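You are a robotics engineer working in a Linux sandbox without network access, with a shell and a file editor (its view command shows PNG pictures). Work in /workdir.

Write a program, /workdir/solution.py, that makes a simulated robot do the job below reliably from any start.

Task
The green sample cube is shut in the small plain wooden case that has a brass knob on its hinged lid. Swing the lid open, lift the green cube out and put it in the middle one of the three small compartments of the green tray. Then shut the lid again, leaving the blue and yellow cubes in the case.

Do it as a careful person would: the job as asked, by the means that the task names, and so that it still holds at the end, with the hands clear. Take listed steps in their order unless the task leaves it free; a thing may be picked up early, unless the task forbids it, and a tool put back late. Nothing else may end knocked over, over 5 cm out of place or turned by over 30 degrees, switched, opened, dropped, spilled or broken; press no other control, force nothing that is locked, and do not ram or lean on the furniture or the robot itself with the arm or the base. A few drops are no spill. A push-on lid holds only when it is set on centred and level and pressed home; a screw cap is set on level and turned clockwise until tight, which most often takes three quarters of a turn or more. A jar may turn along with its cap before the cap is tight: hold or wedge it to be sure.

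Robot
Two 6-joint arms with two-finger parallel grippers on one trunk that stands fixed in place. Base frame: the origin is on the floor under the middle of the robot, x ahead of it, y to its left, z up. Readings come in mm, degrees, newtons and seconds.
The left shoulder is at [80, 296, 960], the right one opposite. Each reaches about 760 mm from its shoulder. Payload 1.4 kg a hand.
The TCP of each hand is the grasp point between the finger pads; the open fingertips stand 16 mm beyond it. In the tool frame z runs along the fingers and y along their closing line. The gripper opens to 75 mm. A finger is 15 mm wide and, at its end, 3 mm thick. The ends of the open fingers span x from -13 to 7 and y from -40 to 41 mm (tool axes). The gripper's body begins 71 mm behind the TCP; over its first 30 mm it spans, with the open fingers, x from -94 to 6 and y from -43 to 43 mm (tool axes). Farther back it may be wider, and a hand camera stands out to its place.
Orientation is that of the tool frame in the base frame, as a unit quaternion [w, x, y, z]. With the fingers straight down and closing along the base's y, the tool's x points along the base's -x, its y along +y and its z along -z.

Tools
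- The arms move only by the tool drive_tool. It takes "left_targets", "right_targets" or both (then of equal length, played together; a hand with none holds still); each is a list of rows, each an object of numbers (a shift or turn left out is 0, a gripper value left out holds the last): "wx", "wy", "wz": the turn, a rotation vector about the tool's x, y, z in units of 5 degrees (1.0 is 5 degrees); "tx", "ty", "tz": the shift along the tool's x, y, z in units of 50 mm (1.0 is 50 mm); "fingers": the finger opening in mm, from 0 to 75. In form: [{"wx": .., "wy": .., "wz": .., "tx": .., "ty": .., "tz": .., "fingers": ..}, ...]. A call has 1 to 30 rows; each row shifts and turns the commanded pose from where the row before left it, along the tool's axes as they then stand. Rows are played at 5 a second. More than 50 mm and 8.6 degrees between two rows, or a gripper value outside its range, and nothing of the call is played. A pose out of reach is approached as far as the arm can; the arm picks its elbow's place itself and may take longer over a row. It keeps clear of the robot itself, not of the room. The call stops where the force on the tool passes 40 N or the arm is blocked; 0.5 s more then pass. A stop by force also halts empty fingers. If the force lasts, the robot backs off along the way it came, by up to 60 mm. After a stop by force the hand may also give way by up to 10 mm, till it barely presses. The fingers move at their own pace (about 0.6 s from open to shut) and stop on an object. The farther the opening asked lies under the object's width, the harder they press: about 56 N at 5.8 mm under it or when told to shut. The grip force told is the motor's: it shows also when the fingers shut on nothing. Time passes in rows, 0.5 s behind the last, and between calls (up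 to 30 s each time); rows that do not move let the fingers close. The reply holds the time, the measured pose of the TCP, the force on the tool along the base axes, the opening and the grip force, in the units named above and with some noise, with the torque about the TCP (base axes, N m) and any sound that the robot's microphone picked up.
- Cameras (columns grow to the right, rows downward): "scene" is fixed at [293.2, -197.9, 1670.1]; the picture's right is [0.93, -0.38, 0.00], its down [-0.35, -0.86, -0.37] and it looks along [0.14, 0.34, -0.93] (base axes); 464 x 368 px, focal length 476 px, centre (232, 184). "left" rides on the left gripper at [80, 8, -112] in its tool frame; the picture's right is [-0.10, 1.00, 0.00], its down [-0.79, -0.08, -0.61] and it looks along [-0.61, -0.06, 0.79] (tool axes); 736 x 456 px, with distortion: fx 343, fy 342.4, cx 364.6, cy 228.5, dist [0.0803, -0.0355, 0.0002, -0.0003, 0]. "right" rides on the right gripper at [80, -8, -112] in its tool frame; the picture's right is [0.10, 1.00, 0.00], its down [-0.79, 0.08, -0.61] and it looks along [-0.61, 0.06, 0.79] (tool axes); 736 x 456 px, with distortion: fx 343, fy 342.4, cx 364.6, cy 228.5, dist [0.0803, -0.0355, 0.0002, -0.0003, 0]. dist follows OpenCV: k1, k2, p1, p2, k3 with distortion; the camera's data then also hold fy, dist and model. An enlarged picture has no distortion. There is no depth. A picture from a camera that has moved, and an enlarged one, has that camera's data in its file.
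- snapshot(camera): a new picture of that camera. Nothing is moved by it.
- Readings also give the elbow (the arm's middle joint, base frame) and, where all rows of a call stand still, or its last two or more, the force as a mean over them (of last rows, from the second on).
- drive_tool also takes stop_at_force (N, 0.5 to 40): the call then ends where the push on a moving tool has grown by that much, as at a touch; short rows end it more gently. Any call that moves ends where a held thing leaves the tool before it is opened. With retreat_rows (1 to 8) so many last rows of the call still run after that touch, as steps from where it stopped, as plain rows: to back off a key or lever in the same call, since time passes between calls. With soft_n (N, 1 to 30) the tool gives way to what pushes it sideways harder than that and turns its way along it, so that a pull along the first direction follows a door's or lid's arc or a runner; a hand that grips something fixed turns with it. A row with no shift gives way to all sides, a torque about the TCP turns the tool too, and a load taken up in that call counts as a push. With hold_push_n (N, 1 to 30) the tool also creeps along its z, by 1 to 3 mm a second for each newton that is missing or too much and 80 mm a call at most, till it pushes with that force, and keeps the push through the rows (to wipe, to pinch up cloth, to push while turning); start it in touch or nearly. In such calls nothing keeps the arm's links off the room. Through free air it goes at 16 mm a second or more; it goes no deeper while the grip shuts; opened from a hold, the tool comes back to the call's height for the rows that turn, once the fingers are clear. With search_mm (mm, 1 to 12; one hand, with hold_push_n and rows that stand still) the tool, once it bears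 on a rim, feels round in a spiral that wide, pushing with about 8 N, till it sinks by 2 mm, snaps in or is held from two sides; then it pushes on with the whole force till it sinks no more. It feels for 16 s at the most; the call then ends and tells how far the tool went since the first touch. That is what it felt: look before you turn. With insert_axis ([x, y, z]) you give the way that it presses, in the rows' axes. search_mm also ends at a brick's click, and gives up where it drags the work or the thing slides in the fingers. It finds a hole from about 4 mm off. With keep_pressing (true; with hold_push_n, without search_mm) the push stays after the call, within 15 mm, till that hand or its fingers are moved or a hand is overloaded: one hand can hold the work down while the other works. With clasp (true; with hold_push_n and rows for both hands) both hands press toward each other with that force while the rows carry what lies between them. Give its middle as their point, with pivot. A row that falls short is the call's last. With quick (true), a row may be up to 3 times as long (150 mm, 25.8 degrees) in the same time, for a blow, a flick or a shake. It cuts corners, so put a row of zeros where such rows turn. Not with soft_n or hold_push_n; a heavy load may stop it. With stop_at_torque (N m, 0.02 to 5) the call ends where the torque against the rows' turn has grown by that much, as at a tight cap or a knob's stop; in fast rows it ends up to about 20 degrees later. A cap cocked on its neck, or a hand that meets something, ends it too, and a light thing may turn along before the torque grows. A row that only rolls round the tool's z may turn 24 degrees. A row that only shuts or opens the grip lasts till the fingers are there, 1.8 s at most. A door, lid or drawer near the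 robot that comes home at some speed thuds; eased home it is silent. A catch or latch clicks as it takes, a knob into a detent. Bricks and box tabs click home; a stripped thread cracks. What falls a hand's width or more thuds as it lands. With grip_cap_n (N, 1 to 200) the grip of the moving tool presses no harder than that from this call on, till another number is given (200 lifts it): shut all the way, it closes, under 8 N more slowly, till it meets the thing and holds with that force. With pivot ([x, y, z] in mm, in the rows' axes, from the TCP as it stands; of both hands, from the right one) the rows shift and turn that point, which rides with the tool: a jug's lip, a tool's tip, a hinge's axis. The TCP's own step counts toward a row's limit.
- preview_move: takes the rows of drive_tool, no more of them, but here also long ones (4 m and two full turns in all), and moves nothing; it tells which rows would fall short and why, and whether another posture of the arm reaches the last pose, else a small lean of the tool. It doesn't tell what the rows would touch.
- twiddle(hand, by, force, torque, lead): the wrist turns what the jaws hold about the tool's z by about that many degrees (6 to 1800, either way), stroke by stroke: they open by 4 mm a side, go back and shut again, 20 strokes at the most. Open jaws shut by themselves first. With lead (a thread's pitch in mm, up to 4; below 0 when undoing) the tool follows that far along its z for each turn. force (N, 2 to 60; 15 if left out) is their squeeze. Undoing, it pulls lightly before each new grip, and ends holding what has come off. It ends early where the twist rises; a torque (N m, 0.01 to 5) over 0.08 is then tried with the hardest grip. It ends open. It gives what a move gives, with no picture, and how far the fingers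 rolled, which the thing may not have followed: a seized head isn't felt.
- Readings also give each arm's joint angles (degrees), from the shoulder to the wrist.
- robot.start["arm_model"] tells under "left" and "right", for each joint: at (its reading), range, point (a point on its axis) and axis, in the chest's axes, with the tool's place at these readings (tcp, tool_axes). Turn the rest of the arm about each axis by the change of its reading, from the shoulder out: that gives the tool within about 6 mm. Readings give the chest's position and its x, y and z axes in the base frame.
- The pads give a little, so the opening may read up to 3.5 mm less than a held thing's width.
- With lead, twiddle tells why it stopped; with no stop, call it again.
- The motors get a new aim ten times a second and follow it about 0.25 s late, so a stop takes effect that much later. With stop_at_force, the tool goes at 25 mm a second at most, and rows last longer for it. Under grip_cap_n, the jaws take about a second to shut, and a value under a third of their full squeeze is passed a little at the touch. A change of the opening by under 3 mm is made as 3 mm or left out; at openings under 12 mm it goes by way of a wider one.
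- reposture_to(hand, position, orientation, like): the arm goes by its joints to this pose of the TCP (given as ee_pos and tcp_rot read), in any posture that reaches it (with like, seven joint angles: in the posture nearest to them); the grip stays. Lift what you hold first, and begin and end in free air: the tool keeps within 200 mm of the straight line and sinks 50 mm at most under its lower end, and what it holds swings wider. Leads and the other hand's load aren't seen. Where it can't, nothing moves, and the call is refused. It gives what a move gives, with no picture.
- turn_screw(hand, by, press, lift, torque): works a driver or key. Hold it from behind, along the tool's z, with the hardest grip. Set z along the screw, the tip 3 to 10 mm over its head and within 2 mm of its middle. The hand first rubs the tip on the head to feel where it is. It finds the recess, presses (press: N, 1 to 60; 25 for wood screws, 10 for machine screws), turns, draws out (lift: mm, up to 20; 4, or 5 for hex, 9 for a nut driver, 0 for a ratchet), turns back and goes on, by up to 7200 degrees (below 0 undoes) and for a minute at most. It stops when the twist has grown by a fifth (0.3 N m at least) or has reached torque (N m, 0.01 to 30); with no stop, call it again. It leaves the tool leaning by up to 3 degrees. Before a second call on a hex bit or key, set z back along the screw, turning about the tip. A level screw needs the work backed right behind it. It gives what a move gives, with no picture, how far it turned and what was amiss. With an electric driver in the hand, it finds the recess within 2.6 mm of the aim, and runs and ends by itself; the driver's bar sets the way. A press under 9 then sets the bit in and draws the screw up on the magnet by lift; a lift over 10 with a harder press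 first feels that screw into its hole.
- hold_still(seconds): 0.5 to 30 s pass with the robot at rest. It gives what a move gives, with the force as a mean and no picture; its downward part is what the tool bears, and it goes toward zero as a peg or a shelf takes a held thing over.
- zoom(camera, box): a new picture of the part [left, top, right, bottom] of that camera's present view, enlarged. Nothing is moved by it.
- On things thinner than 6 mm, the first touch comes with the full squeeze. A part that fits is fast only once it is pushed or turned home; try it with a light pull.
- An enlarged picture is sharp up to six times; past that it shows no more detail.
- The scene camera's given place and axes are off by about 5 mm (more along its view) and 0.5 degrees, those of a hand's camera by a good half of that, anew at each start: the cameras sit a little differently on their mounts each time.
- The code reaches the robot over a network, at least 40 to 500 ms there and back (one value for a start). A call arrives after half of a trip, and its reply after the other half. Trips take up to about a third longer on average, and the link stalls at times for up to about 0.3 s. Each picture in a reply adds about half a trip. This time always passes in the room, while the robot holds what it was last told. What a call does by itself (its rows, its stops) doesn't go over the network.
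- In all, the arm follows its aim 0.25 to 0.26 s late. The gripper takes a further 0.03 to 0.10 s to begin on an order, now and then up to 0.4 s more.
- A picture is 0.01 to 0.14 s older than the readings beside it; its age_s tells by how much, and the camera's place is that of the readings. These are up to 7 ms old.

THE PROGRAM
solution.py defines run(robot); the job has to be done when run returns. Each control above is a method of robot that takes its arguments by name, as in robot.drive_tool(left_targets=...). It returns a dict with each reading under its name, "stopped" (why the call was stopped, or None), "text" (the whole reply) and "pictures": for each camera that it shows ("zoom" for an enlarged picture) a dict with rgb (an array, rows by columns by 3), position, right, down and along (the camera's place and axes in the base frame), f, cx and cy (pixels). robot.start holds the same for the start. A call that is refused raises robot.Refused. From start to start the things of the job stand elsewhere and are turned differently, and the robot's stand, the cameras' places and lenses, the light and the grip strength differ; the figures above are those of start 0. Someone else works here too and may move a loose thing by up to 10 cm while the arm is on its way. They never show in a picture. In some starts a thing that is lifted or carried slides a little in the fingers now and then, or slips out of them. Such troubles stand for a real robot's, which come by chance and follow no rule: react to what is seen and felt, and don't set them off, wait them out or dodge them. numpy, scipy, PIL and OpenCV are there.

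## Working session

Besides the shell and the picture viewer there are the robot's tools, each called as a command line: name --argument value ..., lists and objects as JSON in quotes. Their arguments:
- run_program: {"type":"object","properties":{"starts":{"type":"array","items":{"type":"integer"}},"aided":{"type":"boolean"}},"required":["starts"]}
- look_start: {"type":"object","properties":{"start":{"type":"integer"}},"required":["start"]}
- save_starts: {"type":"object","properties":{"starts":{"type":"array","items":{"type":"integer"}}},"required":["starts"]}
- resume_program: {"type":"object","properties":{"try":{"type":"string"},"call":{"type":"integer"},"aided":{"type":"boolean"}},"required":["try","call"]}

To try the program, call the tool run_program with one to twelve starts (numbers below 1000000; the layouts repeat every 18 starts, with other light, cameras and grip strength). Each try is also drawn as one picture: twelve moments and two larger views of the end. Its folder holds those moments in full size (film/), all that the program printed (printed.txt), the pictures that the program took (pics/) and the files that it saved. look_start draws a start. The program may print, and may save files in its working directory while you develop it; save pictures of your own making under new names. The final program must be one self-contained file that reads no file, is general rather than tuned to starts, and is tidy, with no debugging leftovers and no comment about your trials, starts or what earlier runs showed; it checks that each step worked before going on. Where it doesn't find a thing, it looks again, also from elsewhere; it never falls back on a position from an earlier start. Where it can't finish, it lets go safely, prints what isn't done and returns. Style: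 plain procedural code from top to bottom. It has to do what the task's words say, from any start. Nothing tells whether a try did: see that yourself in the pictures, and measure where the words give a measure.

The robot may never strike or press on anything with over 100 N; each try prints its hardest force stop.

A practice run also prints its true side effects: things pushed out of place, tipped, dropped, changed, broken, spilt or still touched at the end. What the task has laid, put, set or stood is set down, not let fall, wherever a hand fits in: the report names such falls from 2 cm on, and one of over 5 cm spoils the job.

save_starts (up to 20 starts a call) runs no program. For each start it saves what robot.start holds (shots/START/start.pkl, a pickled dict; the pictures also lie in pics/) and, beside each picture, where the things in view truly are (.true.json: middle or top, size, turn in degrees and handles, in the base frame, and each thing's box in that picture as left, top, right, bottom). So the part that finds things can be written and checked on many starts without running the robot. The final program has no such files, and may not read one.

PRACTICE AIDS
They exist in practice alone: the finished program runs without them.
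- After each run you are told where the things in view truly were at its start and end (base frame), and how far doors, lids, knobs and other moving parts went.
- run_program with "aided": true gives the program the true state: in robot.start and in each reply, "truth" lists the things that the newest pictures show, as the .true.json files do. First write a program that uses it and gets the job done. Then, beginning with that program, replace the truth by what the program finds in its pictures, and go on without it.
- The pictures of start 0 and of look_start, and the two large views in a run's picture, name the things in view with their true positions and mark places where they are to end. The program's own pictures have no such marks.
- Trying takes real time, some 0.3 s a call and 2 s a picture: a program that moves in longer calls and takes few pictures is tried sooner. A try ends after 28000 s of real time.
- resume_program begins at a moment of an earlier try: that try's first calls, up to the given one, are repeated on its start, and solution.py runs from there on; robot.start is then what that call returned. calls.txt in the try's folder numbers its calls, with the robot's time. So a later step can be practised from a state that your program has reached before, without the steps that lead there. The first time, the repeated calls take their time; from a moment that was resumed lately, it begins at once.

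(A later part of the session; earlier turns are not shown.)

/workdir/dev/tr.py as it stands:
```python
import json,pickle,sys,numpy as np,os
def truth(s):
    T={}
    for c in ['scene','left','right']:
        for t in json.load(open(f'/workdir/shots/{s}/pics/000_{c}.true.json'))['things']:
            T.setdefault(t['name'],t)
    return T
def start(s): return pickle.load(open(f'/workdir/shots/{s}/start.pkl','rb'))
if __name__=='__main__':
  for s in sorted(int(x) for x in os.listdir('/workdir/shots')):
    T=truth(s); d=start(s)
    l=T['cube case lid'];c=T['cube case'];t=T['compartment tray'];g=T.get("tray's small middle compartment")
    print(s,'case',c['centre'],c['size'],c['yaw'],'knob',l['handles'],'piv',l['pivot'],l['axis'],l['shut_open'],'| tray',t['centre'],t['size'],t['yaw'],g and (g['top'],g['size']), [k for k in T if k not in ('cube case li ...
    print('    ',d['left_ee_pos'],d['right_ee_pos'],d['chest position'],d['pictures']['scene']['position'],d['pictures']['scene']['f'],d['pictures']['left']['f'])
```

```bash
cd /workdir; python3 dev/tr.py | tail -40; cat shots/1/pics/000_scene.true.json; cat shots/1/pics/000_left.true.json
```

```text
18 case [540.0, 170.0, 774.0] [150.0, 116.0, 48.0] 180.0 knob [[540.0, 212.0, 819.0]] piv [540.0, 110.0, 798.0] [1.0, 0.0, 0.0] [0.0, 105.0] | tray [510.0, -150.0, 767.0] [300.0, 240.0, 35.0] -90.0 ([437.0, -150.0, 754.0], [84.0, 66.0]) []
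     [310.6, 243.0, 1008.8] [268.4, -43.3, 1009.7] [0.0, -0.1, 960.0] [ 479.4  -95.6 1690. ] 461.4 343.0
19 case [490.0, 120.0, 774.0] [150.0, 116.0, 48.0] -180.0 knob [[490.0, 162.0, 819.0]] piv [490.0, 61.0, 798.0] [1.0, 0.0, 0.0] [0.0, 105.0] | tray [460.0, -200.0, 767.0] [300.0, 240.0, 35.0] -90.0 ([387.0, -200.0, 754.0], [84.0, 66.0]) ['read key']
     [297.6, 148.3, 1009.6] [257.8, -93.5, 1008.9] [0.0, 0.1, 959.8] [ 546.   -58.8 1662.1] 505.5 343.0
20 case [590.0, 170.0, 774.0] [150.0, 116.0, 48.0] 180.0 knob [[590.0, 212.0, 819.0]] piv [590.0, 110.0, 798.0] [1.0, 0.0, 0.0] [0.0, 105.0] | tray [560.0, -150.0, 767.0] [300.0, 240.0, 35.0] -90.0 ([487.0, -150.0, 754.0], [84.0, 66.0]) []
     [320.6, 231.6, 1009.2] [257.0, -89.3, 1009.0] [0.0, -0.2, 959.9] [ 653.    19.9 1667.4] 505.5 343.0
21 case [540.0, 120.0, 774.0] [150.0, 116.0, 48.0] 180.0 knob [[540.0, 162.0, 819.0]] piv [540.0, 60.0, 798.0] [1.0, 0.0, 0.0] [0.0, 105.0] | tray [510.0, -200.0, 767.0] [300.0, 240.0, 35.0] -90.0 ([437.0, -200.0, 754.0], [84.0, 66.0]) []
     [299.3, 144.2, 1009.3] [253.9, -102.0, 1008.4] [0.1, -0.1, 960.0] [ 257.5 -235.2 1662. ] 384.8 343.0
22 case [540.0, 170.0, 774.0] [150.0, 116.0, 48.0] 180.0 knob [[540.0, 212.0, 819.0]] piv [540.0, 110.0, 798.0] [1.0, 0.0, 0.0] [0.0, 105.0] | tray [510.0, -150.0, 767.0] [300.0, 240.0, 35.0] -90.0 ([437.0, -150.0, 754.0], [84.0, 66.0]) []
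     [279.0, 184.9, 1008.9] [268.7, -42.5, 1009.1] [-0.0, 0.1, 959.8] [ 570.2 -115.1 1658.9] 459.2 343.0
23 case [490.0, 120.0, 774.0] [150.0, 116.0, 48.0] -180.0 knob [[490.0, 162.0, 819.0]] piv [490.0, 61.0, 798.0] [1.0, 0.0, 0.0] [0.0, 105.0] | tray [460.0, -200.0, 767.0] [300.0, 240.0, 35.0] -90.0 ([387.0, -200.0, 754.0], [84.0, 66.0]) ['read key', 'sorting board']
     [280.2, 180.6, 1009.6] [263.5, -72.9, 1009.5] [-0.0, 0.0, 959.9] [ 533.  -182.2 1658.2] 478.2 343.0
24 case [590.0, 170.0, 774.0] [150.0, 116.0, 48.0] 180.0 knob [[590.0, 212.0, 819.0]] piv [590.0, 110.0, 798.0] [1.0, 0.0, 0.0] [0.0, 105.0] | tray [560.0, -150.0, 767.0] [300.0, 240.0, 35.0] -90.0 ([487.0, -150.0, 754.0], [84.0, 66.0]) []
     [278.6, 186.2, 1009.2] [260.5, -77.6, 1009.4] [-0.1, -0.0, 960.0] [ 570.1 -108.6 1672.2] 457.1 343.0
25 case [540.0, 120.0, 774.0] [150.0, 116.0, 48.0] 180.0 knob [[540.0, 162.0, 819.0]] piv [540.0, 60.0, 798.0] [1.0, 0.0, 0.0] [0.0, 105.0] | tray [510.0, -200.0, 767.0] [300.0, 240.0, 35.0] -90.0 ([437.0, -200.0, 754.0], [84.0, 66.0]) []
     [286.3, 168.9, 1009.1] [266.5, -60.5, 1009.6] [0.2, -0.0, 959.9] [ 449.4 -176.6 1682.5] 486.8 343.0
26 case [490.0, 120.0, 774.0] [150.0, 116.0, 48.0] 180.0 knob [[490.0, 162.0, 819.0]] piv [490.0, 60.0, 798.0] [1.0, 0.0, 0.0] [0.0, 105.0] | tray [460.0, -200.0, 767.0] [300.0, 240.0, 35.0] -90.0 ([387.0, -200.0, 754.0], [84.0, 66.0]) ['read key', 'cube']
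     [292.9, 157.5, 1009.2] [307.1, -131.7, 1009.9] [0.1, 0.0, 959.9] [ 513.2   30.1 2027.8] 505.5 343.0
27 case [590.0, 170.0, 774.0] [150.0, 116.0, 48.0] 180.0 knob [[590.0, 212.0, 819.0]] piv [590.0, 110.0, 798.0] [1.0, 0.0, 0.0] [0.0, 105.0] | tray [560.0, -150.0, 767.0] [300.0, 240.0, 35.0] -90.0 ([487.0, -150.0, 754.0], [84.0, 66.0]) []
     [293.0, 161.0, 1008.9] [268.1, -46.4, 1009.4] [-0.1, -0.0, 960.0] [ 593.6 -175.2 1652.7] 462.0 343.0
28 case [540.0, 120.0, 774.0] [150.0, 116.0, 48.0] 180.0 knob [[540.0, 162.0, 819.0]] piv [540.0, 60.0, 798.0] [1.0, 0.0, 0.0] [0.0, 105.0] | tray [510.0, -200.0, 767.0] [300.0, 240.0, 35.0] -90.0 ([437.0, -200.0, 754.0], [84.0, 66.0]) []
     [247.4, 480.4, 1007.5] [303.1, -136.0, 1008.9] [0.0, -0.1, 960.0] [ 465.2    5.1 1811.5] 378.6 343.0
29 case [540.0, 120.0, 774.0] [150.0, 116.0, 48.0] 180.0 knob [[540.0, 162.0, 819.0]] piv [540.0, 60.0, 798.0] [1.0, 0.0, 0.0] [0.0, 105.0] | tray [510.0, -200.0, 767.0] [300.0, 240.0, 35.0] -90.0 ([437.0, -200.0, 754.0], [84.0, 66.0]) []
     [293.3, 160.8, 1009.3] [259.5, -87.2, 1008.8] [-0.2, -0.1, 959.8] [ 450.8   21.9 1690.2] 485.2 343.0
30 case [540.0, 120.0, 774.0] [150.0, 116.0, 48.0] 180.0 knob [[540.0, 162.0, 819.0]] piv [540.0, 60.0, 798.0] [1.0, 0.0, 0.0] [0.0, 105.0] | tray [510.0, -200.0, 767.0] [300.0, 240.0, 35.0] -90.0 ([437.0, -200.0, 754.0], [84.0, 66.0]) []
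     [296.1, 151.2, 1009.6] [258.0, -91.1, 1009.4] [-0.0, 0.1, 960.0] [ 573.5 -430.3 1955. ] 505.5 343.0
31 case [540.0, 120.0, 774.0] [150.0, 116.0, 48.0] 180.0 knob [[540.0, 162.0, 819.0]] piv [540.0, 60.0, 798.0] [1.0, 0.0, 0.0] [0.0, 105.0] | tray [510.0, -200.0, 767.0] [300.0, 240.0, 35.0] -90.0 ([437.0, -200.0, 754.0], [84.0, 66.0]) []
     [286.1, 173.1, 1009.0] [266.9, -59.7, 1009.8] [-0.1, -0.0, 960.0] [ 529.2  -93.9 1683.2] 493.6 343.0
32 case [540.0, 120.0, 774.0] [150.0, 116.0, 48.0] -180.0 knob [[540.0, 162.0, 819.0]] piv [540.0, 61.0, 798.0] [1.0, 0.0, 0.0] [0.0, 105.0] | tray [510.0, -200.0, 767.0] [300.0, 240.0, 35.0] -90.0 ([437.0, -200.0, 754.0], [84.0, 66.0]) []
     [286.9, 169.3, 1029.5] [260.2, -85.0, 1009.5] [0.0, -0.1, 959.9] [ 332.9    3.7 1696.2] 505.5 343.0
33 case [540.0, 120.0, 774.0] [150.0, 116.0, 48.0] 180.0 knob [[540.0, 162.0, 819.0]] piv [540.0, 60.0, 798.0] [1.0, 0.0, 0.0] [0.0, 105.0] | tray [510.0, -200.0, 767.0] [300.0, 240.0, 35.0] -90.0 ([437.0, -200.0, 754.0], [84.0, 66.0]) []
     [248.0, 478.7, 1007.3] [306.4, -132.6, 1009.2] [-0.0, -0.1, 960.0] [ 476.1  338.4 1784.1] 505.5 343.0
34 case [540.0, 120.0, 774.0] [150.0, 116.0, 48.0] 180.0 knob [[540.0, 162.0, 819.0]] piv [540.0, 60.0, 798.0] [1.0, 0.0, 0.0] [0.0, 105.0] | tray [510.0, -200.0, 767.0] [300.0, 240.0, 35.0] -90.0 ([437.0, -200.0, 754.0], [84.0, 66.0]) []
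     [285.3, 169.7, 1008.9] [254.7, -99.2, 1008.7] [0.1, -0.1, 960.0] [ 555.6  -51.2 1676.6] 505.5 343.0
35 case [540.0, 120.0, 774.0] [150.0, 116.0, 48.0] 180.0 knob [[540.0, 162.0, 819.0]] piv [540.0, 60.0, 798.0] [1.0, 0.0, 0.0] [0.0, 105.0] | tray [510.0, -200.0, 767.0] [300.0, 240.0, 35.0] -90.0 ([437.0, -200.0, 754.0], [84.0, 66.0]) []
     [290.5, 163.7, 1008.8] [264.0, -72.1, 1009.5] [-0.1, 0.1, 960.2] [ 447.7  -78.8 1692.1] 469.2 343.0
5003 case [540.0, 120.0, 774.0] [150.0, 116.0, 48.0] 180.0 knob [[540.0, 162.0, 819.0]] piv [540.0, 60.0, 798.0] [1.0, 0.0, 0.0] [0.0, 105.0] | tray [510.0, -200.0, 767.0] [300.0, 240.0, 35.0] -90.0 ([437.0, -200.0, 754.0], [84.0, 66.0]) []
     [294.9, 152.2, 1009.3] [308.3, -129.7, 1009.7] [-0.1, 0.0, 960.2] [ 470.6 -210.7 1670.4] 489.1 343.0
777777 case [540.0, 120.0, 774.0] [150.0, 116.0, 48.0] 180.0 knob [[540.0, 162.0, 819.0]] piv [540.0, 60.0, 798.0] [1.0, 0.0, 0.0] [0.0, 105.0] | tray [510.0, -200.0, 767.0] [300.0, 240.0, 35.0] -90.0 ([437.0, -200.0, 754.0], [84.0, 66.0]) []
     [286.0, 171.0, 1009.6] [263.2, -76.2, 1009.1] [-0.1, 0.1, 959.9] [ 225.6 -186.7 1671.2] 505.5 343.0
{"time_s": 0.0, "things": [{"name": "cube case lid", "centre": [490.0, 121.0, 802.0], "handles": [[490.0, 162.0, 819.0]], "moves": "turns", "axis": [1.0, 0.0, 0.0], "pivot": [490.0, 60.0, 798.0], "now": -0.0, "shut_open": [0.0, 105.0], "box": [293, 187, 391, 290]}, {"name": "tray's small middle compartment", "top": [387.0, -200.0, 754.0], "size": [84.0, 66.0], "yaw": -90.0}, {"name": "cube case", "centre": [490.0, 120.0, 774.0], "size": [150.0, 116.0, 48.0], "yaw": 180.0, "tilt": 0, "foot_top_z": [750.0, 798.0], "box": [290, 218, 336, 290]}, {"name": "compartment tray", "centre": [460.0, -200.0, 767.0], "size": [300.0, 240.0, 35.0], "yaw": -90.0, "tilt":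 0, "foot_top_z": [750.0, 785.0], "box": [79, 217, 283, 368]}, {"name": "read key", "centre": [658.0, 112.0, 776.0], "handles": [[658.0, 112.0, 778.0]], "moves": "slides", "axis": [0.0, 0.0, -1.0], "now": -0.0, "shut_open": [0.0, 2.0], "box": [379, 316, 390, 327]}]}{"time_s": 0.0, "things": [{"name": "cube case lid", "centre": [490.0, 121.0, 802.0], "handles": [[490.0, 162.0, 819.0]], "moves": "turns", "axis": [1.0, 0.0, 0.0], "pivot": [490.0, 60.0, 798.0], "now": -0.0, "shut_open": [0.0, 105.0], "box": [279, 214, 381, 311]}, {"name": "tray's small middle compartment", "top": [387.0, -200.0, 754.0], "size": [84.0, 66.0], "yaw": -90.0}, {"name": "cube case", "centre": [490.0, 120.0, 774.0], "size": [150.0, 116.0, 48.0], "yaw": 180.0, "tilt": 0, "foot_top_z": [750.0, 798.0], "box": [279, 194, 381, 304]}, {"name": "compartment tray", "centre": [460.0, -200.0, 767.0], "size": [300.0, 240.0, 35.0], "yaw": -90.0, "tilt": 0, "foot_top_z": [750.0, 785.0], "box": [-13, 141, 211, 306]}, {"name": "read key", "centre": [658.0, 112.0, 776.0], "handles": [[658.0, 112.0, 778.0]], "moves": "slides", "axis": [0.0, 0.0, -1.0], "now": -0.0, "shut_open": [0.0, 2.0], "box": [334, 333, 346, 342]}]}
```

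View /workdir/runs/003_start1/pics/000_left.png

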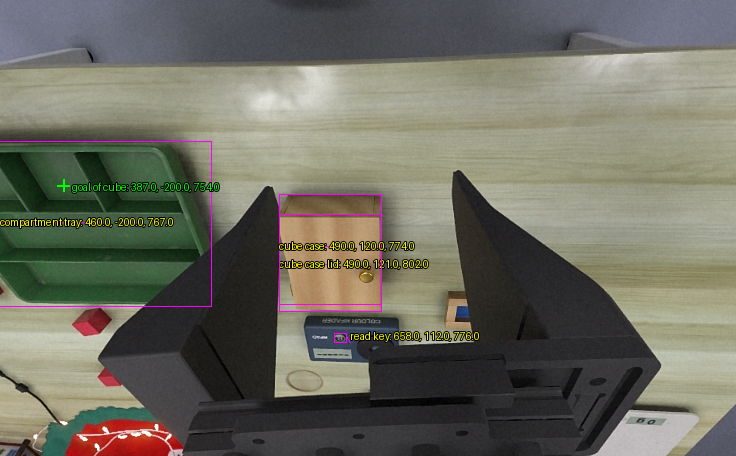

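```bash
cd /workdir; cat > dev/mot.py <<'E'
import numpy as np, cv2, pickle
from scipy.spatial.transform import Rotation as Rot
def pose(r,h):
    q=r[h+'_tcp_rot']; return np.array(r[h+'_ee_pos'],float), Rot.from_quat([q[1],q[2],q[3],q[0]]).as_matrix()
def rows_between(p0,R0,p1,R1,step=40,ang=8,fingers=None):
    rv=Rot.from_matrix(R0.T@R1).as_rotvec()
    n=max(1,int(np.ceil(max(np.linalg.norm(p1-p0)/step,np.degrees(np.linalg.norm(rv))/ang))))
    rows=[];p,R=p0,R0
    for i in range(1,n+1):
        pn=p0+(p1-p0)*i/n; Rn=R0@Rot.from_rotvec(rv*i/n).as_matrix()
        t=R.T@(pn-p)/50; w=np.degrees(Rot.from_matrix(R.T@Rn).as_rotvec())/5
        row=dict(tx=t[0],ty=t[1],tz=t[2],wx=w[0],wy=w[1],wz=w[2])
        row={k:float(v) for k,v in row.items()}
        if fingers is not None: row['fingers']=fingers
        rows.append(row);p,R=pn,Rn
    return rows
def frame(a,y):
    a=np.array(a,float);a/=np.linalg.norm(a);y=np.array(y,float);y-=a*(a@y);y/=np.linalg.norm(y)
    return np.column_stack([np.cross(y,a),y,a])
def proj(pic,P):
    d=np.array(P,float)-pic['position']
    x,y,z=d@pic['right'],d@pic['down'],d@pic['along']
    x,y=x/z,y/z
    k=pic.get('dist',[0]*5); r2=x*x+y*y; s=1+k[0]*r2+k[1]*r2*r2
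    return np.array([pic['cx']+pic['f']*x*s,pic['cy']+pic.get('fy',pic['f'])*y*s])
E
cp dev/mot.py solution.py; cat >> solution.py <<'E'
def run(robot):
    r=robot.start
    T={t['name']:t for t in r['truth']} if isinstance(r['truth'],list) else None
    print(r['truth'])
    knob=np.array(T['cube case lid']['handles'][0])
    pic=r['pictures']['scene']; u=proj(pic,T['cube case lid']['centre'])
    z=robot.zoom(camera='scene',box=[int(u[0]-60),int(u[1]-50),int(u[0]+60),int(u[1]+50)])
    print(z['text']); print({k:(v.shape if k=='rgb' else v) for k,v in z['pictures']['zoom'].items()})
    p,R=pose(r,'left')
    for tilt,back in [(30,120),(45,60),(55,50)]:
        t=np.radians(tilt); R1=frame([np.sin(t),0,-np.cos(t)],[0,1,0]); p1=knob-back*R1[:,2]+[0,-10,10]
        r=robot.drive_tool(left_targets=rows_between(p,R,p1,R1)); p,R=p1,R1
        print(p1,r['text'],list(r['pictures']))
        s=robot.snapshot(camera='left'); print(s['text'])
        u=proj(s['pictures']['left'],knob)
        z=robot.zoom(camera='left',box=[int(u[0]-70),int(u[1]-50),int(u[0]+70),int(u[1]+50)])
        print(z['text']); print({k:(v.shape if k=='rgb' else v) for k,v in z['pictures']['zoom'].items()})
E
```

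```text
(no output)
```

run_program --starts '[0]' --aided true

```text
start 0: the program ran to its end; ended at 9 s after 10 calls; force stops 0; side effects: none; picture: runs/004_start0/film.png
truly, at the start (base frame, mm): cube case lid middle [540.0, 171.0, 802.0], turned to -0.0 degrees (shut 0.0, open 105.0); tray's small middle compartment top [437.0, -150.0, 754.0], turned -90.0 degrees; cube case middle [540.0, 170.0, 774.0], turned -180.0 degrees; compartment tray middle [510.0, -150.0, 767.0], turned -90.0 degrees
truly, at the end (base frame, mm): cube case lid middle [540.0, 171.0, 802.0], turned to -0.0 degrees (shut 0.0, open 105.0); tray's small middle compartment top [437.0, -150.0, 754.0], turned -90.0 degrees; cube case middle [540.0, 170.0, 774.0], turned -180.0 degrees; read key middle [708.0, 162.0, 776.0], slid to -0.0 (shut 0.0, open 2.0); colour reader middle [730.0, 180.0, 765.0], turned -90.0 degrees; sorting board middle [660.0, 410.0, 758.0], turned -90.0 degrees; compartment tray middle [510.0, -150.0, 767.0], turned -90.0 degrees; turntable key middle [904.0, 220.0, 772.0], slid to -0.0 (shut 0.0, open 2.0)
truly, parts that move: cube case lid turns from 0 (shut) to 105 (open) degrees: -0 at the start, -0 to -0 on the way, -0 at the end; read key slides from 0 (shut) to 2 (open) mm: -0 at the start, -0 to -0 on the way, -0 at the end; turntable key slides from 0 (shut) to 2 (open) mm: -0 at the start, -0 to -0 on the way, -0 at the end
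1.0]] []
taken
4.67 times; it has an f, cx and cy of its own
{'position': array([353.9, 210.5, 993.6]), 'right': array([0.0857, 0.9954, 0.0428]), 'down': array([ 0.3698, -0.0717,  0.9264]), 'along': array([ 0.9252, -0.0635, -0.3742]), 'f': 1600.2, 'cx': 301.6, 'cy': 854.9, 'age_s': 0.047, 'rgb': (454, 736, 3)}
[497.57359313 202.         871.42640687] t: 4.8
left_ee_pos: [501.1, 200.4, 877.1]
left_tcp_rot: [0.39, -0.004, 0.921, -0.002]
left_wrist_force: [4.1, -0.2, 1.6]
left_moment: [-0.03, 0.11, -0.05]
left_opening: 75.0
left_grasp_force: 0.0
left_joint angles: [15.7, 17.7, 0.0, 118.2, -0.8, 101.0, 11.5]
left_elbow: [157.1, 272.9, 1211.0]
right_ee_pos: [259.9, -85.4, 1009.2]
right_tcp_rot: [0.002, -0.002, 1.0, 0.001]
right_wrist_force: [0.6, -0.2, 0.3]
right_moment: [-0.02, 0.0, 0.02]
right_opening: 75.0
right_grasp_force: 0.0
right_joint angles: [41.4, 11.7, 0.0, 84.9, 83.1, 90.1, 41.3]
right_elbow: [115.0, -250.9, 1219.0]
left joints allow a turn about the tool's z of: [130.0, -110.0]
chest position: [0.0, 0.1, 959.7]
chest axes: [[1.0, 0.0, 0.0], [0.0, 1.0, 0.0], [0.0, 0.0, 1.0]] []
taken
4.62 times; it has an f, cx and cy of its own
{'position': array([363.6, 208.4, 895.7]), 'right': array([0.0656, 0.9959, 0.0623]), 'down': array([ 0.1124, -0.0693,  0.9913]), 'along': array([ 0.9915, -0.0581, -0.1165]), 'f': 1586.2, 'cx': 279.3, 'cy': 714.4, 'age_s': 0.03, 'rgb': (454, 736, 3)}
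[499.04239779 202.         857.67882182] t: 7.2
left_ee_pos: [500.6, 201.2, 862.5]
left_tcp_rot: [0.465, -0.002, 0.885, -0.005]
left_wrist_force: [0.8, -0.1, 3.2]
left_moment: [-0.03, 0.14, -0.07]
left_opening: 75.0
left_grasp_force: 0.0
left_joint angles: [16.5, 17.9, 0.0, 129.8, -22.0, 103.1, 10.0]
left_elbow: [157.0, 271.0, 1211.0]
right_ee_pos: [259.9, -85.4, 1009.2]
right_tcp_rot: [0.002, -0.002, 1.0, 0.001]
right_wrist_force: [1.0, -0.1, 0.2]
right_moment: [0.0, 0.02, 0.02]
right_opening: 75.0
right_grasp_force: 0.1
right_joint angles: [41.4, 11.7, 0.0, 84.9, 83.1, 90.1, 41.3]
right_elbow: [115.0, -250.9, 1219.0]
left joints allow a turn about the tool's z of: [130.0, -110.0]
chest position: [0.0, 0.1, 959.7]
chest axes: [[1.0, 0.0, 0.0], [0.0, 1.0, 0.0], [0.0, 0.0, 1.0]] []
taken
4.62 times; it has an f, cx and cy of its own
{'position': array([363.6, 209.6, 859.2]), 'right': array([0.0567, 0.9959, 0.0705]), 'down': array([-0.0588, -0.0671,  0.996 ]), 'along': array([ 0.9966, -0.0606,  0.0548]), 'f': 1583.6, 'cx': 284.0, 'cy': 691.1, 'age_s': 0.021, 'rgb': (454, 736, 3)}
```

```bash
cd /workdir; ls -R runs/004_start0 | head -60; head -c 2500 runs/004_start0/printed.txt; cat runs/004_start0/calls.txt; cat > dev/mont.py <<'E'
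import sys,cv2,numpy as np
out=sys.argv[1]; cols=int(sys.argv[2]); W=int(sys.argv[3]); fs=sys.argv[4:]
ims=[]
for f in fs:
    im=cv2.imread(f); h=int(W*0.62)
    s=min(W/im.shape[1],h/im.shape[0]); im=cv2.resize(im,None,fx=s,fy=s,interpolation=cv2.INTER_AREA if s<1 else cv2.INTER_CUBIC)
    c=np.zeros((h,W,3),np.uint8); c[:im.shape[0],:im.shape[1]]=im[:h,:W]
    p=f.split('/'); cv2.putText(c,(p[1] if len(p)>2 else '')+' '+p[-1][:-4],(3,14),0,0.45,(0,0,255),1); ims.append(c)
while len(ims)%cols: ims.append(np.zeros_like(ims[0]))
cv2.imwrite(out,np.vstack([np.hstack(ims[i:i+cols]) for i in range(0,len(ims),cols)]))
E
python3 dev/mont.py dev/m.png 2 736 $(ls runs/004_start0/pics/*.png | grep -v 000_)
```

```text
runs/004_start0:
calls.txt
film
film.png
pics
printed.txt
solution.py

runs/004_start0/film:
00_0s.png
01_0s.png
02_0s.png
03_5s.png
04_5s.png
05_5s.png
06_5s.png
07_5s.png
08_5s.png
09_9s.png
10_9s.png
11_9s.png

runs/004_start0/pics:
000_left.json
000_left.png
000_right.json
000_right.png
000_scene.json
000_scene.png
001_zoom.json
001_zoom.png
003_left.json
003_left.png
004_zoom.json
004_zoom.png
006_left.json
006_left.png
008_zoom.json
008_zoom.png
010_left.json
010_left.png
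011_zoom.json
011_zoom.png
[{'name': 'cube case lid', 'centre': [540.0, 171.0, 802.0], 'handles': [[540.0, 212.0, 819.0]], 'moves': 'turns', 'axis': [1.0, 0.0, 0.0], 'pivot': [540.0, 111.0, 798.0], 'now': -0.0, 'shut_open': [0.0, 105.0]}, {'name': "tray's small middle compartment", 'top': [437.0, -150.0, 754.0], 'size': [84.0, 66.0], 'yaw': -90.0}, {'name': 'cube case', 'centre': [540.0, 170.0, 774.0], 'size': [150.0, 116.0, 48.0], 'yaw': -180.0, 'tilt': 0, 'foot_top_z': [750.0, 798.0]}, {'name': 'compartment tray', 'centre': [510.0, -150.0, 767.0], 'size': [300.0, 240.0, 35.0], 'yaw': -90.0, 'tilt': 0, 'foot_top_z': [750.0, 785.0]}]
3.68 times; it has an f, cx and cy of its own
{'position': array([ 293.2, -197.9, 1670.1]), 'right': array([ 0.9257, -0.3782,  0.    ]), 'down': array([-0.3517, -0.8609, -0.3676]), 'along': array([ 0.139 ,  0.3403, -0.93  ]), 'f': 1752.5, 'cx': 73.8, 'cy': 338.6, 'age_s': 0.098, 'rgb': (368, 464, 3)}
[480.         202.         932.92304845] t: 2.4
left_ee_pos: [479.6, 201.8, 938.2]
left_tcp_rot: [0.261, 0.0, 0.965, -0.003]
left_wrist_force: [-1.4, 1.2, 1.4]
left_moment: [-0.02, 0.07, -0.05]
left_opening: 75.0
left_grasp_force: 0.2
left_joint angles: [14.6, 17.9, 0.0, 95.7, 36.9, 97.0, 12.7]
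left_elbow: [157.8, 275.0, 1211.0]
right_ee_pos: [259.9, -85.4, 1009.2]
right_tcp_rot: [0.002, -0.002, 1.0, 0.001]
right_wrist_force: [-0.7, 0.3, -1.0]
right_moment: [0.0, -0.01, 0.0]
right_opening: 75.0
right_grasp_force: 0.2
right_joint angles: [41.4, 11.7, 0.0, 84.9, 83.1, 90.1, 41.3]
right_elbow: [115.0, -250.9, 1219.0]
left joints allow a turn about the tool's z of: [130.0, -100.0]
chest position: [0.0, 0.1, 959.7]
chest axes: [[1.0, 0.0, 0.0], [0.0, 1.0, 0.0], [0.0, 0.0, 1.0]] []
taken
4.67 times; it has an f, cx and cy of its own
{'position': array([353.9, 210.5, 993.6]), 'right': array([0.0857, 0.9954, 0.0428]), 'down': array([ 0.3698, -0.0717,  0.9264]), 'along': array([ 0.9252, -0.0635, -0.3742]), 'f': 1600.2, 'cx': 301.6, 'cy': 854.9, 'age_s': 0.047, 'rgb': (454, 736, 3)}
[497.57359313 202.         871.42640687] t: 4.8
left_ee_pos: [501.1, 200.4, 877.1]
left_tcp_rot: [0.39, -0.004, 0.921, -0.002]
left_wrist_force: [4.1, -0.2, 1.6]
left_moment: [-0.03, 0.11, -0.05]
left_opening: 75.0
left_grasp_force: 0.0
left_joint angles: [15.7, 17.7, 0.0, 118.2, -0.8, 101.0, 11.5]
left_elbow: [157.1, 272.9, 1211.0]
right_ee_pos: [259.9, -85.4, 1009.2]
right_tcp_rot: [0.002, -0.002, 1.0, 0.001]
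right_wrist_force: [0.6, -0.2, 0.3]
right_moment: [-0.02, 0.0, 0.02]
right_ope1 0.3 s zoom
2 2.4 s drive_tool
3 2.7 s snapshot
4 3.3 s zoom
5 4.8 s drive_tool
6 5.2 s snapshot
7 5.7 s zoom
8 7.2 s drive_tool
9 7.8 s snapshot
10 8.3 s zoom
```

View /workdir/dev/m.png

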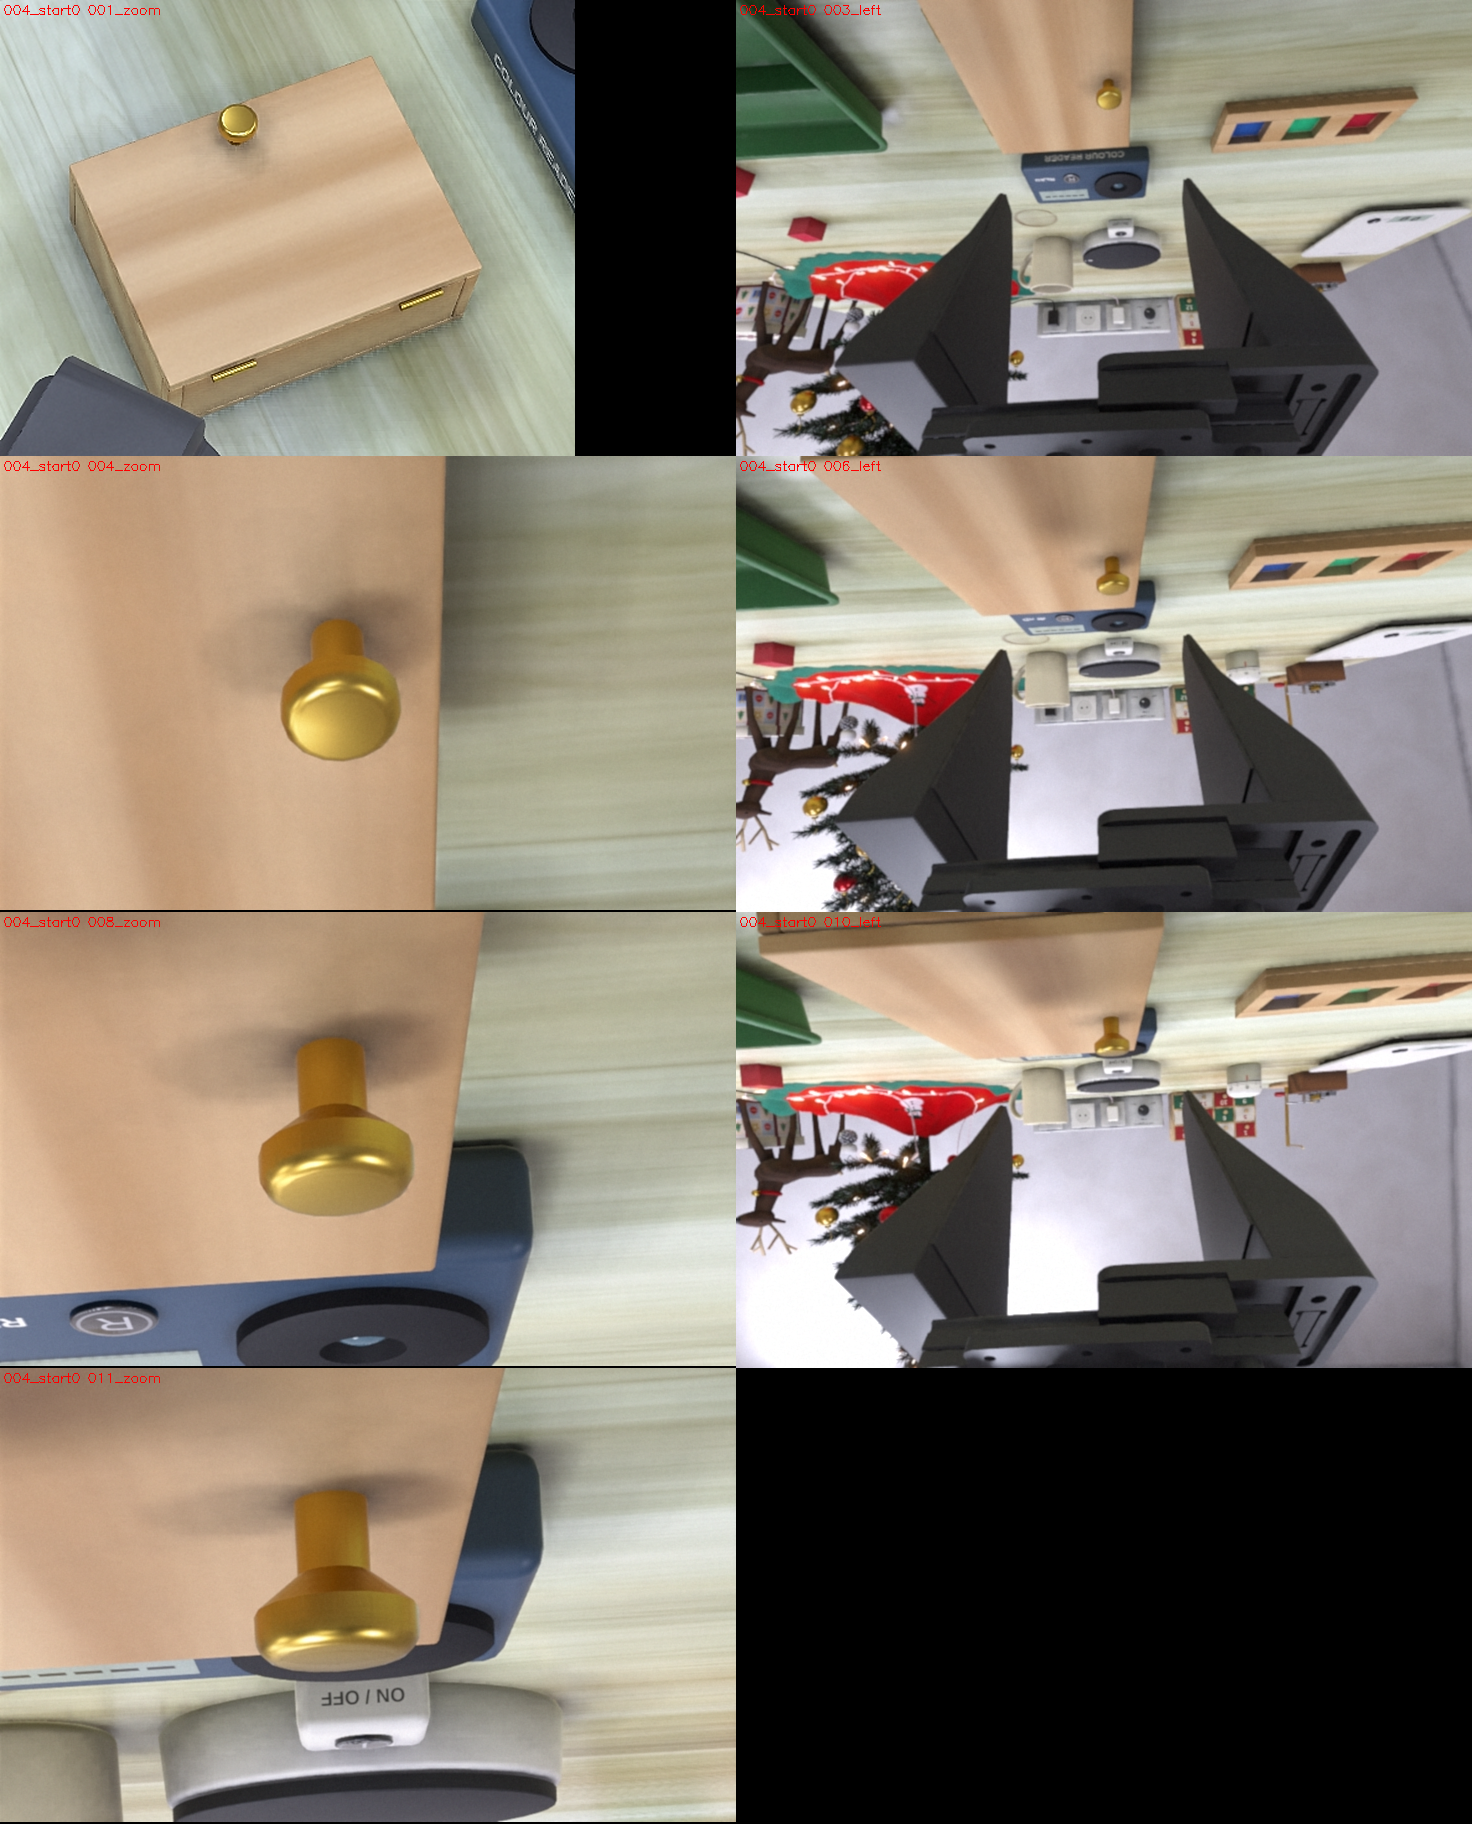

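```bash
cd /workdir; cat > dev/kin.py <<'E'
import numpy as np, pickle
from scipy.spatial.transform import Rotation as Rot
from scipy.optimize import least_squares
d=pickle.load(open('/workdir/shots/0/start.pkl','rb'))
CH=np.array(d['chest position'])
IDX=[0,1,3,4,5,6]
def rot(ax,a):
    x,y,z=ax;K=np.array([[0,-z,y],[z,0,-x],[-y,x,0]]);return np.eye(3)+np.sin(a)*K+(1-np.cos(a))*K@K
class Arm:
    def __init__(s,h,d=d):
        m=d['arm_model'][h]; s.at=np.array(m['at'])[IDX]; s.rng=np.array(m['range'])[IDX]
        s.pt=np.array(m['point'])[IDX]+d['chest position']; s.ax=np.array(m['axis'])[IDX]; s.ax/=np.linalg.norm(s.ax,axis=1)[:,None]
        s.tcp=np.array(m['tcp'])+d['chest position']; s.R=Rot.from_matrix(np.array(m['tool_axes']).T).as_matrix()
    def fk(s,q,jac=False):
        R=np.eye(3);t=np.zeros(3);A=[];P=[]
        for i in range(6):
            A.append(R@s.ax[i]);P.append(R@s.pt[i]+t)
            Ri=rot(s.ax[i],np.radians(q[i]-s.at[i])); t=t+R@(s.pt[i]-Ri@s.pt[i]); R=R@Ri
        p=R@s.tcp+t; Rt=R@s.R
        if jac:
            A=np.array(A);P=np.array(P)
            return p,Rt,np.vstack([np.cross(A,p-P).T,200*A.T]),P
        return p,Rt
    def ik(s,p,R,q0=None,it=40):
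        q=np.array(s.at if q0 is None else q0,float)
        for _ in range(it):
            pp,RR,J,_=s.fk(q,True)
            e=np.r_[p-pp,200*Rot.from_matrix(R@RR.T).as_rotvec()]
            if np.linalg.norm(e)<0.1: break
            dq=np.degrees(np.linalg.solve(J.T@J+100*np.eye(6),J.T@e))
            dq*=min(1,20/np.abs(dq).max())
            q=np.clip(q+dq,s.rng[:,0],s.rng[:,1])
        return q,np.linalg.norm(e)
def frame(a,y):
    a=np.array(a,float);a/=np.linalg.norm(a);y=np.array(y,float);y-=a*(a@y);y/=np.linalg.norm(y)
    return np.column_stack([np.cross(y,a),y,a])
def Rz(a): return rot([0,0,1],np.radians(a))
def Rx(a): return rot([1,0,0],np.radians(a))
def Ry(a): return rot([0,1,0],np.radians(a))
def hand(az,tilt):
    t=np.radians(tilt); return Rz(az)@frame([np.sin(t),0,-np.cos(t)],[0,1,0])
E
cat > dev/reach.py <<'E'
from kin import *
L=Arm('left')
print(L.fk([15.7,17.7,118.2,-0.8,101,11.5]))
for cx,cy in [(590,170),(540,120),(490,120)]:
  print('case',cx,cy)
  for az in [-90,-75,-60,-45,-30,-15,0,15,30]:
    print(' az',az)
    for th in [0,50,80,95,105]:
        out=''
        for tilt in range(-30,81,10):
            H=np.array([cx,cy-60,798.]); k=H+Rx(th)@np.array([0,102,25.])
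            R=Rx(th)@hand(az,tilt); p=k-5*R[:,2]
            q,e=L.ik(p,R)
            m=np.minimum(q-L.rng[:,0],L.rng[:,1]-q)
            out+=' %3d:%s'%(tilt,'  -- ' if e>1 else '%3d/%d'%(m.min(),m.argmin()+1))
        print('   th',th,out)
  break
E
cd dev; python3 reach.py
```

```text
(array([501.29391371, 200.0721656 , 877.27126727]), array([[-0.69535834, -0.00274851,  0.71865793],
       [-0.0078654 ,  0.9999619 , -0.00378604],
       [-0.71862015, -0.00828519, -0.69535346]]))
case 590 170
 az -90
   th 0  -30:  --  -20:  --  -10:  --    0:  --   10:  --   20:  --   30:  --   40:  --   50:  --   60:  --   70:  --   80:  -- 
   th 50  -30:  --  -20:  --  -10:  --    0:  --   10:  --   20:  --   30:  --   40:  --   50:  --   60:  --   70:  --   80:  -- 
   th 80  -30:  --  -20:  --  -10:  --    0:  --   10:  --   20:  --   30:  --   40:  --   50:  --   60:  --   70:  --   80:  -- 
   th 95  -30:  --  -20:  --  -10:  --    0:  --   10:  --   20:  --   30:  --   40:  --   50:  --   60:  --   70:  --   80:  -- 
   th 105  -30:  --  -20:  --  -10:  --    0:  --   10:  --   20:  --   30:  --   40:  --   50:  --   60:  --   70:  --   80:  -- 
 az -75
   th 0  -30:  --  -20:  --  -10:  --    0:  --   10:  --   20: 14/4  30: 26/4  40: 35/4  50: 39/5  60: 29/5  70: 19/5  80: 10/5
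   th 50  -30:  --  -20:  --  -10:  --    0:  --   10:  --   20:  --   30:  --   40:  --   50:  --   60: 11/4  70: 26/4  80: 35/4
   th 80  -30:  --  -20:  --  -10:  --    0:  --   10:  --   20:  --   30:  --   40:  --   50:  --   60:  --   70:  --   80:  -- 
   th 95  -30:  --  -20:  --  -10:  --    0:  --   10:  --   20:  --   30:  --   40:  --   50:  --   60:  --   70:  --   80:  -- 
   th 105  -30:  --  -20:  --  -10:  --    0:  --   10:  --   20:  --   30:  --   40:  --   50:  --   60:  --   70:  --   80:  -- 
 az -60
   th 0  -30:  --  -20:  --  -10:  --    0:  --   10:  --   20: 25/4  30: 40/4  40: 54/4  50: 46/5  60: 37/5  70: 29/5  80: 23/5
   th 50  -30:  --  -20:  --  -10:  --    0:  --   10:  --   20:  --   30:  --   40:  --   50: 27/4  60: 42/4  70: 54/4  80: 60/6
   th 80  -30:  --  -20:  --  -10:  --    0:  --   10:  --   20:  --   30:  --   40:  --   50:  --   60:  --   70: 21/4  80: 38/4
   th 95  -30:  --  -20:  --  -10:  --    0:  --   10:  --   20:  --   30:  --   40:  --   50:  --   60:  --   70:  --   80:  -- 
   th 105  -30:  --  -20:  --  -10:  --    0:  --   10:  --   20:  --   30:  --   40:  --   50:  --   60:  --   70:  --   80:  -- 
 az -45
   th 0  -30:  --  -20:  --  -10:  --    0:  --   10:  --   20: 32/4  30: 50/4  40: 63/5  50: 56/5  60: 50/5  70: 44/5  80: 29/4
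   th 50  -30:  --  -20:  --  -10:  --    0:  --   10:  --   20:  --   30:  --   40: 24/4  50: 46/4  60: 61/4  70: 69/6  80: 68/6
   th 80  -30:  --  -20:  --  -10:  --    0:  --   10:  --   20:  --   30:  --   40:  --   50:  --   60: 34/4  70: 53/4  80: 58/6
   th 95  -30:  --  -20:  --  -10:  --    0:  --   10:  --   20:  --   30:  --   40:  --   50:  --   60:  --   70: 38/4  80: 51/5
   th 105  -30:  --  -20:  --  -10:  --    0:  --   10:  --   20:  --   30:  --   40:  --   50:  --   60:  --   70:  --   80: 42/5
 az -30
   th 0  -30:  --  -20:  --  -10:  --    0:  --   10:  --   20: 36/4  30: 57/4  40: 72/5  50: 68/5  60: 61/4  70: 41/4  80: 20/4
   th 50  -30:  --  -20:  --  -10:  --    0:  --   10:  --   20:  --   30:  --   40: 37/4  50: 56/5  60: 63/5  70: 71/5  80: 64/3
   th 80  -30:  --  -20:  --  -10:  --    0:  --   10:  --   20:  --   30:  --   40:  --   50: 27/3  60: 36/5  70: 45/5  80: 55/5
   th 95  -30:  --  -20:  --  -10:  --    0:  --   10:  --   20:  --   30:  --   40:  --   50:  --   60: 24/5  70: 33/5  80: 44/5
   th 105  -30:  --  -20:  --  -10:  --    0:  --   10:  --   20:  --   30:  --   40:  --   50:  --   60:  --   70: 26/5  80: 36/5
 az -15
   th 0  -30:  --  -20:  --  -10:  --    0:  --   10:  --   20: 38/4  30: 60/4  40: 77/2  50: 70/3  60: 56/4  70: 36/4  80: 16/4
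   th 50  -30:  --  -20:  --  -10:  --    0:  --   10:  --   20:  --   30:  --   40: 41/5  50: 45/5  60: 50/5  70: 57/5  80: 47/4
   th 80  -30:  --  -20:  --  -10:  --    0:  --   10:  --   20:  --   30:  --   40:  --   50: 20/5  60: 27/5  70: 36/5  80: 47/5
   th 95  -30:  --  -20:  --  -10:  --    0:  --   10:  --   20:  --   30:  --   40:  --   50:  --   60: 18/5  70: 28/5  80: 36/6
   th 105  -30:  --  -20:  --  -10:  --    0:  --   10:  --   20:  --   30:  --   40:  --   50:  --   60: 13/5  70: 24/5  80: 26/6
 az 0
   th 0  -30:  --  -20:  --  -10:  --    0:  --   10:  --   20: 38/4  30: 59/4  40: 77/2  50: 70/3  60: 57/4  70: 37/4  80: 16/4
   th 50  -30:  --  -20:  --  -10:  --    0:  --   10:  --   20:  --   30:  --   40: 31/5  50: 33/5  60: 37/5  70: 43/5  80: 27/4
   th 80  -30:  --  -20:  --  -10:  --    0:  --   10:  --   20:  --   30:  --   40:  --   50: 11/5  60: 20/5  70: 30/5  80: 23/4
   th 95  -30:  --  -20:  --  -10:  --    0:  --   10:  --   20:  --   30:  --   40:  --   50:  5/6  60: 16/6  70: 20/6  80: 19/4
   th 105  -30:  --  -20:  --  -10:  --    0:  --   10:  --   20:  --   30:  --   40:  --   50:  --   60:  --   70:  4/6  80: 10/6
 az 15
   th 0  -30:  --  -20:  --  -10:  --    0:  --   10:  --   20: 35/4  30: 56/4  40: 70/5  50: 65/5  60: 61/5  70: 43/4  80: 22/4
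   th 50  -30:  --  -20:  --  -10:  --    0:  --   10:  --   20:  --   30:  --   40: 21/5  50: 21/5  60: 24/5  70: 27/4  80:  8/4
   th 80  -30:  --  -20:  --  -10:  --    0:  --   10:  --   20:  --   30:  --   40:  --   50:  8/5  60:  7/4  70:  2/4  80:  -- 
   th 95  -30:  --  -20:  --  -10:  --    0:  --   10:  --   20:  --   30:  --   40:  --   50:  --   60:  --   70:  --   80:  -- 
   th 105  -30:  --  -20:  --  -10:  --    0:  --   10:  --   20:  --   30:  --   40:  --   50:  --   60:  --   70:  --   80:  -- 
 az 30
   th 0  -30:  --  -20:  --  -10:  --    0:  --   10:  --   20: 30/4  30: 48/4  40: 60/5  50: 53/5  60: 46/5  70: 40/5  80: 32/4
   th 50  -30:  --  -20:  --  -10:  --    0:  --   10:  --   20:  --   30:  --   40: 11/3  50:  9/5  60: 13/5  70:  1/4  80:  -- 
   th 80  -30:  --  -20:  --  -10:  --    0:  --   10:  --   20:  --   30:  --   40:  --   50:  --   60:  --   70:  --   80:  -- 
   th 95  -30:  --  -20:  --  -10:  --    0:  --   10:  --   20:  --   30:  --   40:  --   50:  --   60:  --   70:  --   80:  -- 
   th 105  -30:  --  -20:  --  -10:  --    0:  --   10:  --   20:  --   30:  --   40:  --   50:  --   60:  --   70:  --   80:  -- 
```

```bash
cd /workdir; cat > dev/lib1.py <<'E'
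import numpy as np, cv2, pickle
from scipy.spatial.transform import Rotation as Rot
np.set_printoptions(precision=1,suppress=True,linewidth=200)
def pose(r,h):
    q=r[h+'_tcp_rot']; return np.array(r[h+'_ee_pos'],float), Rot.from_quat([q[1],q[2],q[3],q[0]]).as_matrix()
def rows_between(p0,R0,p1,R1,step=40,ang=8,fingers=None):
    rv=Rot.from_matrix(R0.T@R1).as_rotvec()
    n=max(1,int(np.ceil(max(np.linalg.norm(p1-p0)/step,np.degrees(np.linalg.norm(rv))/ang))))
    rows=[];p,R=p0,R0
    for i in range(1,n+1):
        pn=p0+(p1-p0)*i/n; Rn=R0@Rot.from_rotvec(rv*i/n).as_matrix()
        t=R.T@(pn-p)/50; w=np.degrees(Rot.from_matrix(R.T@Rn).as_rotvec())/5
        row=dict(tx=t[0],ty=t[1],tz=t[2],wx=w[0],wy=w[1],wz=w[2])
        row={k:float(v) for k,v in row.items()}
        if fingers is not None: row['fingers']=fingers
        rows.append(row);p,R=pn,Rn
    return rows
def frame(a,y):
    a=np.array(a,float);a/=np.linalg.norm(a);y=np.array(y,float);y-=a*(a@y);y/=np.linalg.norm(y)
    return np.column_stack([np.cross(y,a),y,a])
def Rz(a): return Rot.from_euler('z',a,degrees=True).as_matrix()
def Rx(a): return Rot.from_euler('x',a,degrees=True).as_matrix()
def Ry(a): return Rot.from_euler('y',a,degrees=True).as_matrix()
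def hand(az,tilt):
    t=np.radians(tilt); return Rz(az)@frame([np.sin(t),0,-np.cos(t)],[0,1,0])
def proj(pic,P):
    d=np.array(P,float)-pic['position']
    x,y,z=d@pic['right'],d@pic['down'],d@pic['along']
    x,y=x/z,y/z
    k=pic.get('dist',[0]*5); r2=x*x+y*y; s=1+k[0]*r2+k[1]*r2*r2
    return np.array([pic['cx']+pic['f']*x*s,pic['cy']+pic.get('fy',pic['f'])*y*s])
S={}
LOG=[]
def go(robot,poses,h='left',fingers=None,step=40,ang=8,tag='',**kw):
    p,R=pose(S['r'],h); rows=[]
    for p1,R1 in poses:
        rows+=rows_between(p,R,p1,R1,step,ang,fingers); p,R=p1,R1
    for i in range(0,len(rows),30):
        r=robot.drive_tool(**{h+'_targets':rows[i:i+30]},**kw); S['r']=r
        if r['stopped']: break
    pm,Rm=pose(r,h)
    print(tag,'t',r['t'],'err',pm-p,np.degrees(Rot.from_matrix(Rm@R.T).as_rotvec()),'F',r[h+'_wrist_force'],'open',r[h+'_opening'],r[h+'_grasp_force'],'q',r[h+'_joint angles'],r['stopped'],[l for l in r['text'].split('\n') if not l.startswith(('left','right','chest','t:'))])
    return r
def grip(robot,w,h='left',**kw):
    r=robot.drive_tool(**{h+'_targets':[{'fingers':w}]},**kw); S['r']=r
    print('grip',w,r[h+'_opening'],r[h+'_grasp_force'],r[h+'_wrist_force'],r['stopped']); return r
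def snap(robot,cam,tag=''):
    s=robot.snapshot(camera=cam); pic=s['pictures'][cam]
    LOG.append(dict(tag=tag,cam=cam,pic=pic,r={k:v for k,v in S['r'].items() if k!='pictures'},truth=s.get('truth')))
    if s.get('truth'): print('  truth',[(t['name'],t.get('centre'),t.get('now'),t.get('yaw'),t.get('size') if 'case' not in t['name'] and 'tray' not in t['name'] else '',t.get('tilt')) for t in s['truth'] if 'cube' in t['name']])
    return pic
def zoom(robot,cam,pic,P,half,tag=''):
    u=proj(pic,P); a=pic['rgb'].shape[0]/pic['rgb'].shape[1]
    H,W=pic['rgb'].shape[:2]
    u=np.clip(u,[half,half*a],[W-half,H-half*a])
    s=robot.zoom(camera=cam,box=[int(u[0]-half),int(u[1]-half*a),int(u[0]+half),int(u[1]+half*a)])
    LOG.append(dict(tag=tag,cam=cam,pic=s['pictures']['zoom'],r={k:v for k,v in S['r'].items() if k!='pictures'},truth=s.get('truth')))
    return s['pictures']['zoom']
def save(): pickle.dump(LOG,open('log.pkl','wb'))
E
cp dev/lib1.py solution.py; cat >> solution.py <<'E'
def run(robot):
    r=S['r']=robot.start
    T={t['name']:t for t in r['truth']}
    H=np.array(T['cube case lid']['pivot']); k0=np.array(T['cube case lid']['handles'][0])+[0,0,2]
    sc=r['pictures']['scene']
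    def at(th,tilt,back=6):
        R=Rx(th)@hand(-30,tilt); return H+Rx(th)@(k0-H)-back*R[:,2],R
    go(robot,[at(0,45,80)],fingers=45); snap(robot,'left')
    go(robot,[at(0,45,30)],step=20)
    for i in range(3): go(robot,[at(0,45,30)])
    go(robot,[at(0,45)],step=10)
    for i in range(2): go(robot,[at(0,45)])
    snap(robot,'left')
    grip(robot,0,grip_cap_n=15); snap(robot,'left')
    f=lambda th: at(th,45+30*th/105)
    for a,b in [(0,25),(25,50),(50,80),(80,100)]:
        go(robot,[f(th) for th in np.linspace(a,b,7)[1:]]); snap(robot,'left'); zoom(robot,'scene',sc,H+[0,30,30],90)
    grip(robot,45); 
    go(robot,[at(100,75,80)],step=20); snap(robot,'left'); zoom(robot,'scene',sc,H+[0,30,30],90)
    c=np.array(T['cube case']['centre'])
    go(robot,[(c+[-110,0,200],hand(-10,20))],fingers=75)
    go(robot,[(c+[-10,10,130],hand(-10,10))]); pic=snap(robot,'left'); zoom(robot,'left',pic,c,150)
    save()
E
```

```text
(no output)
```

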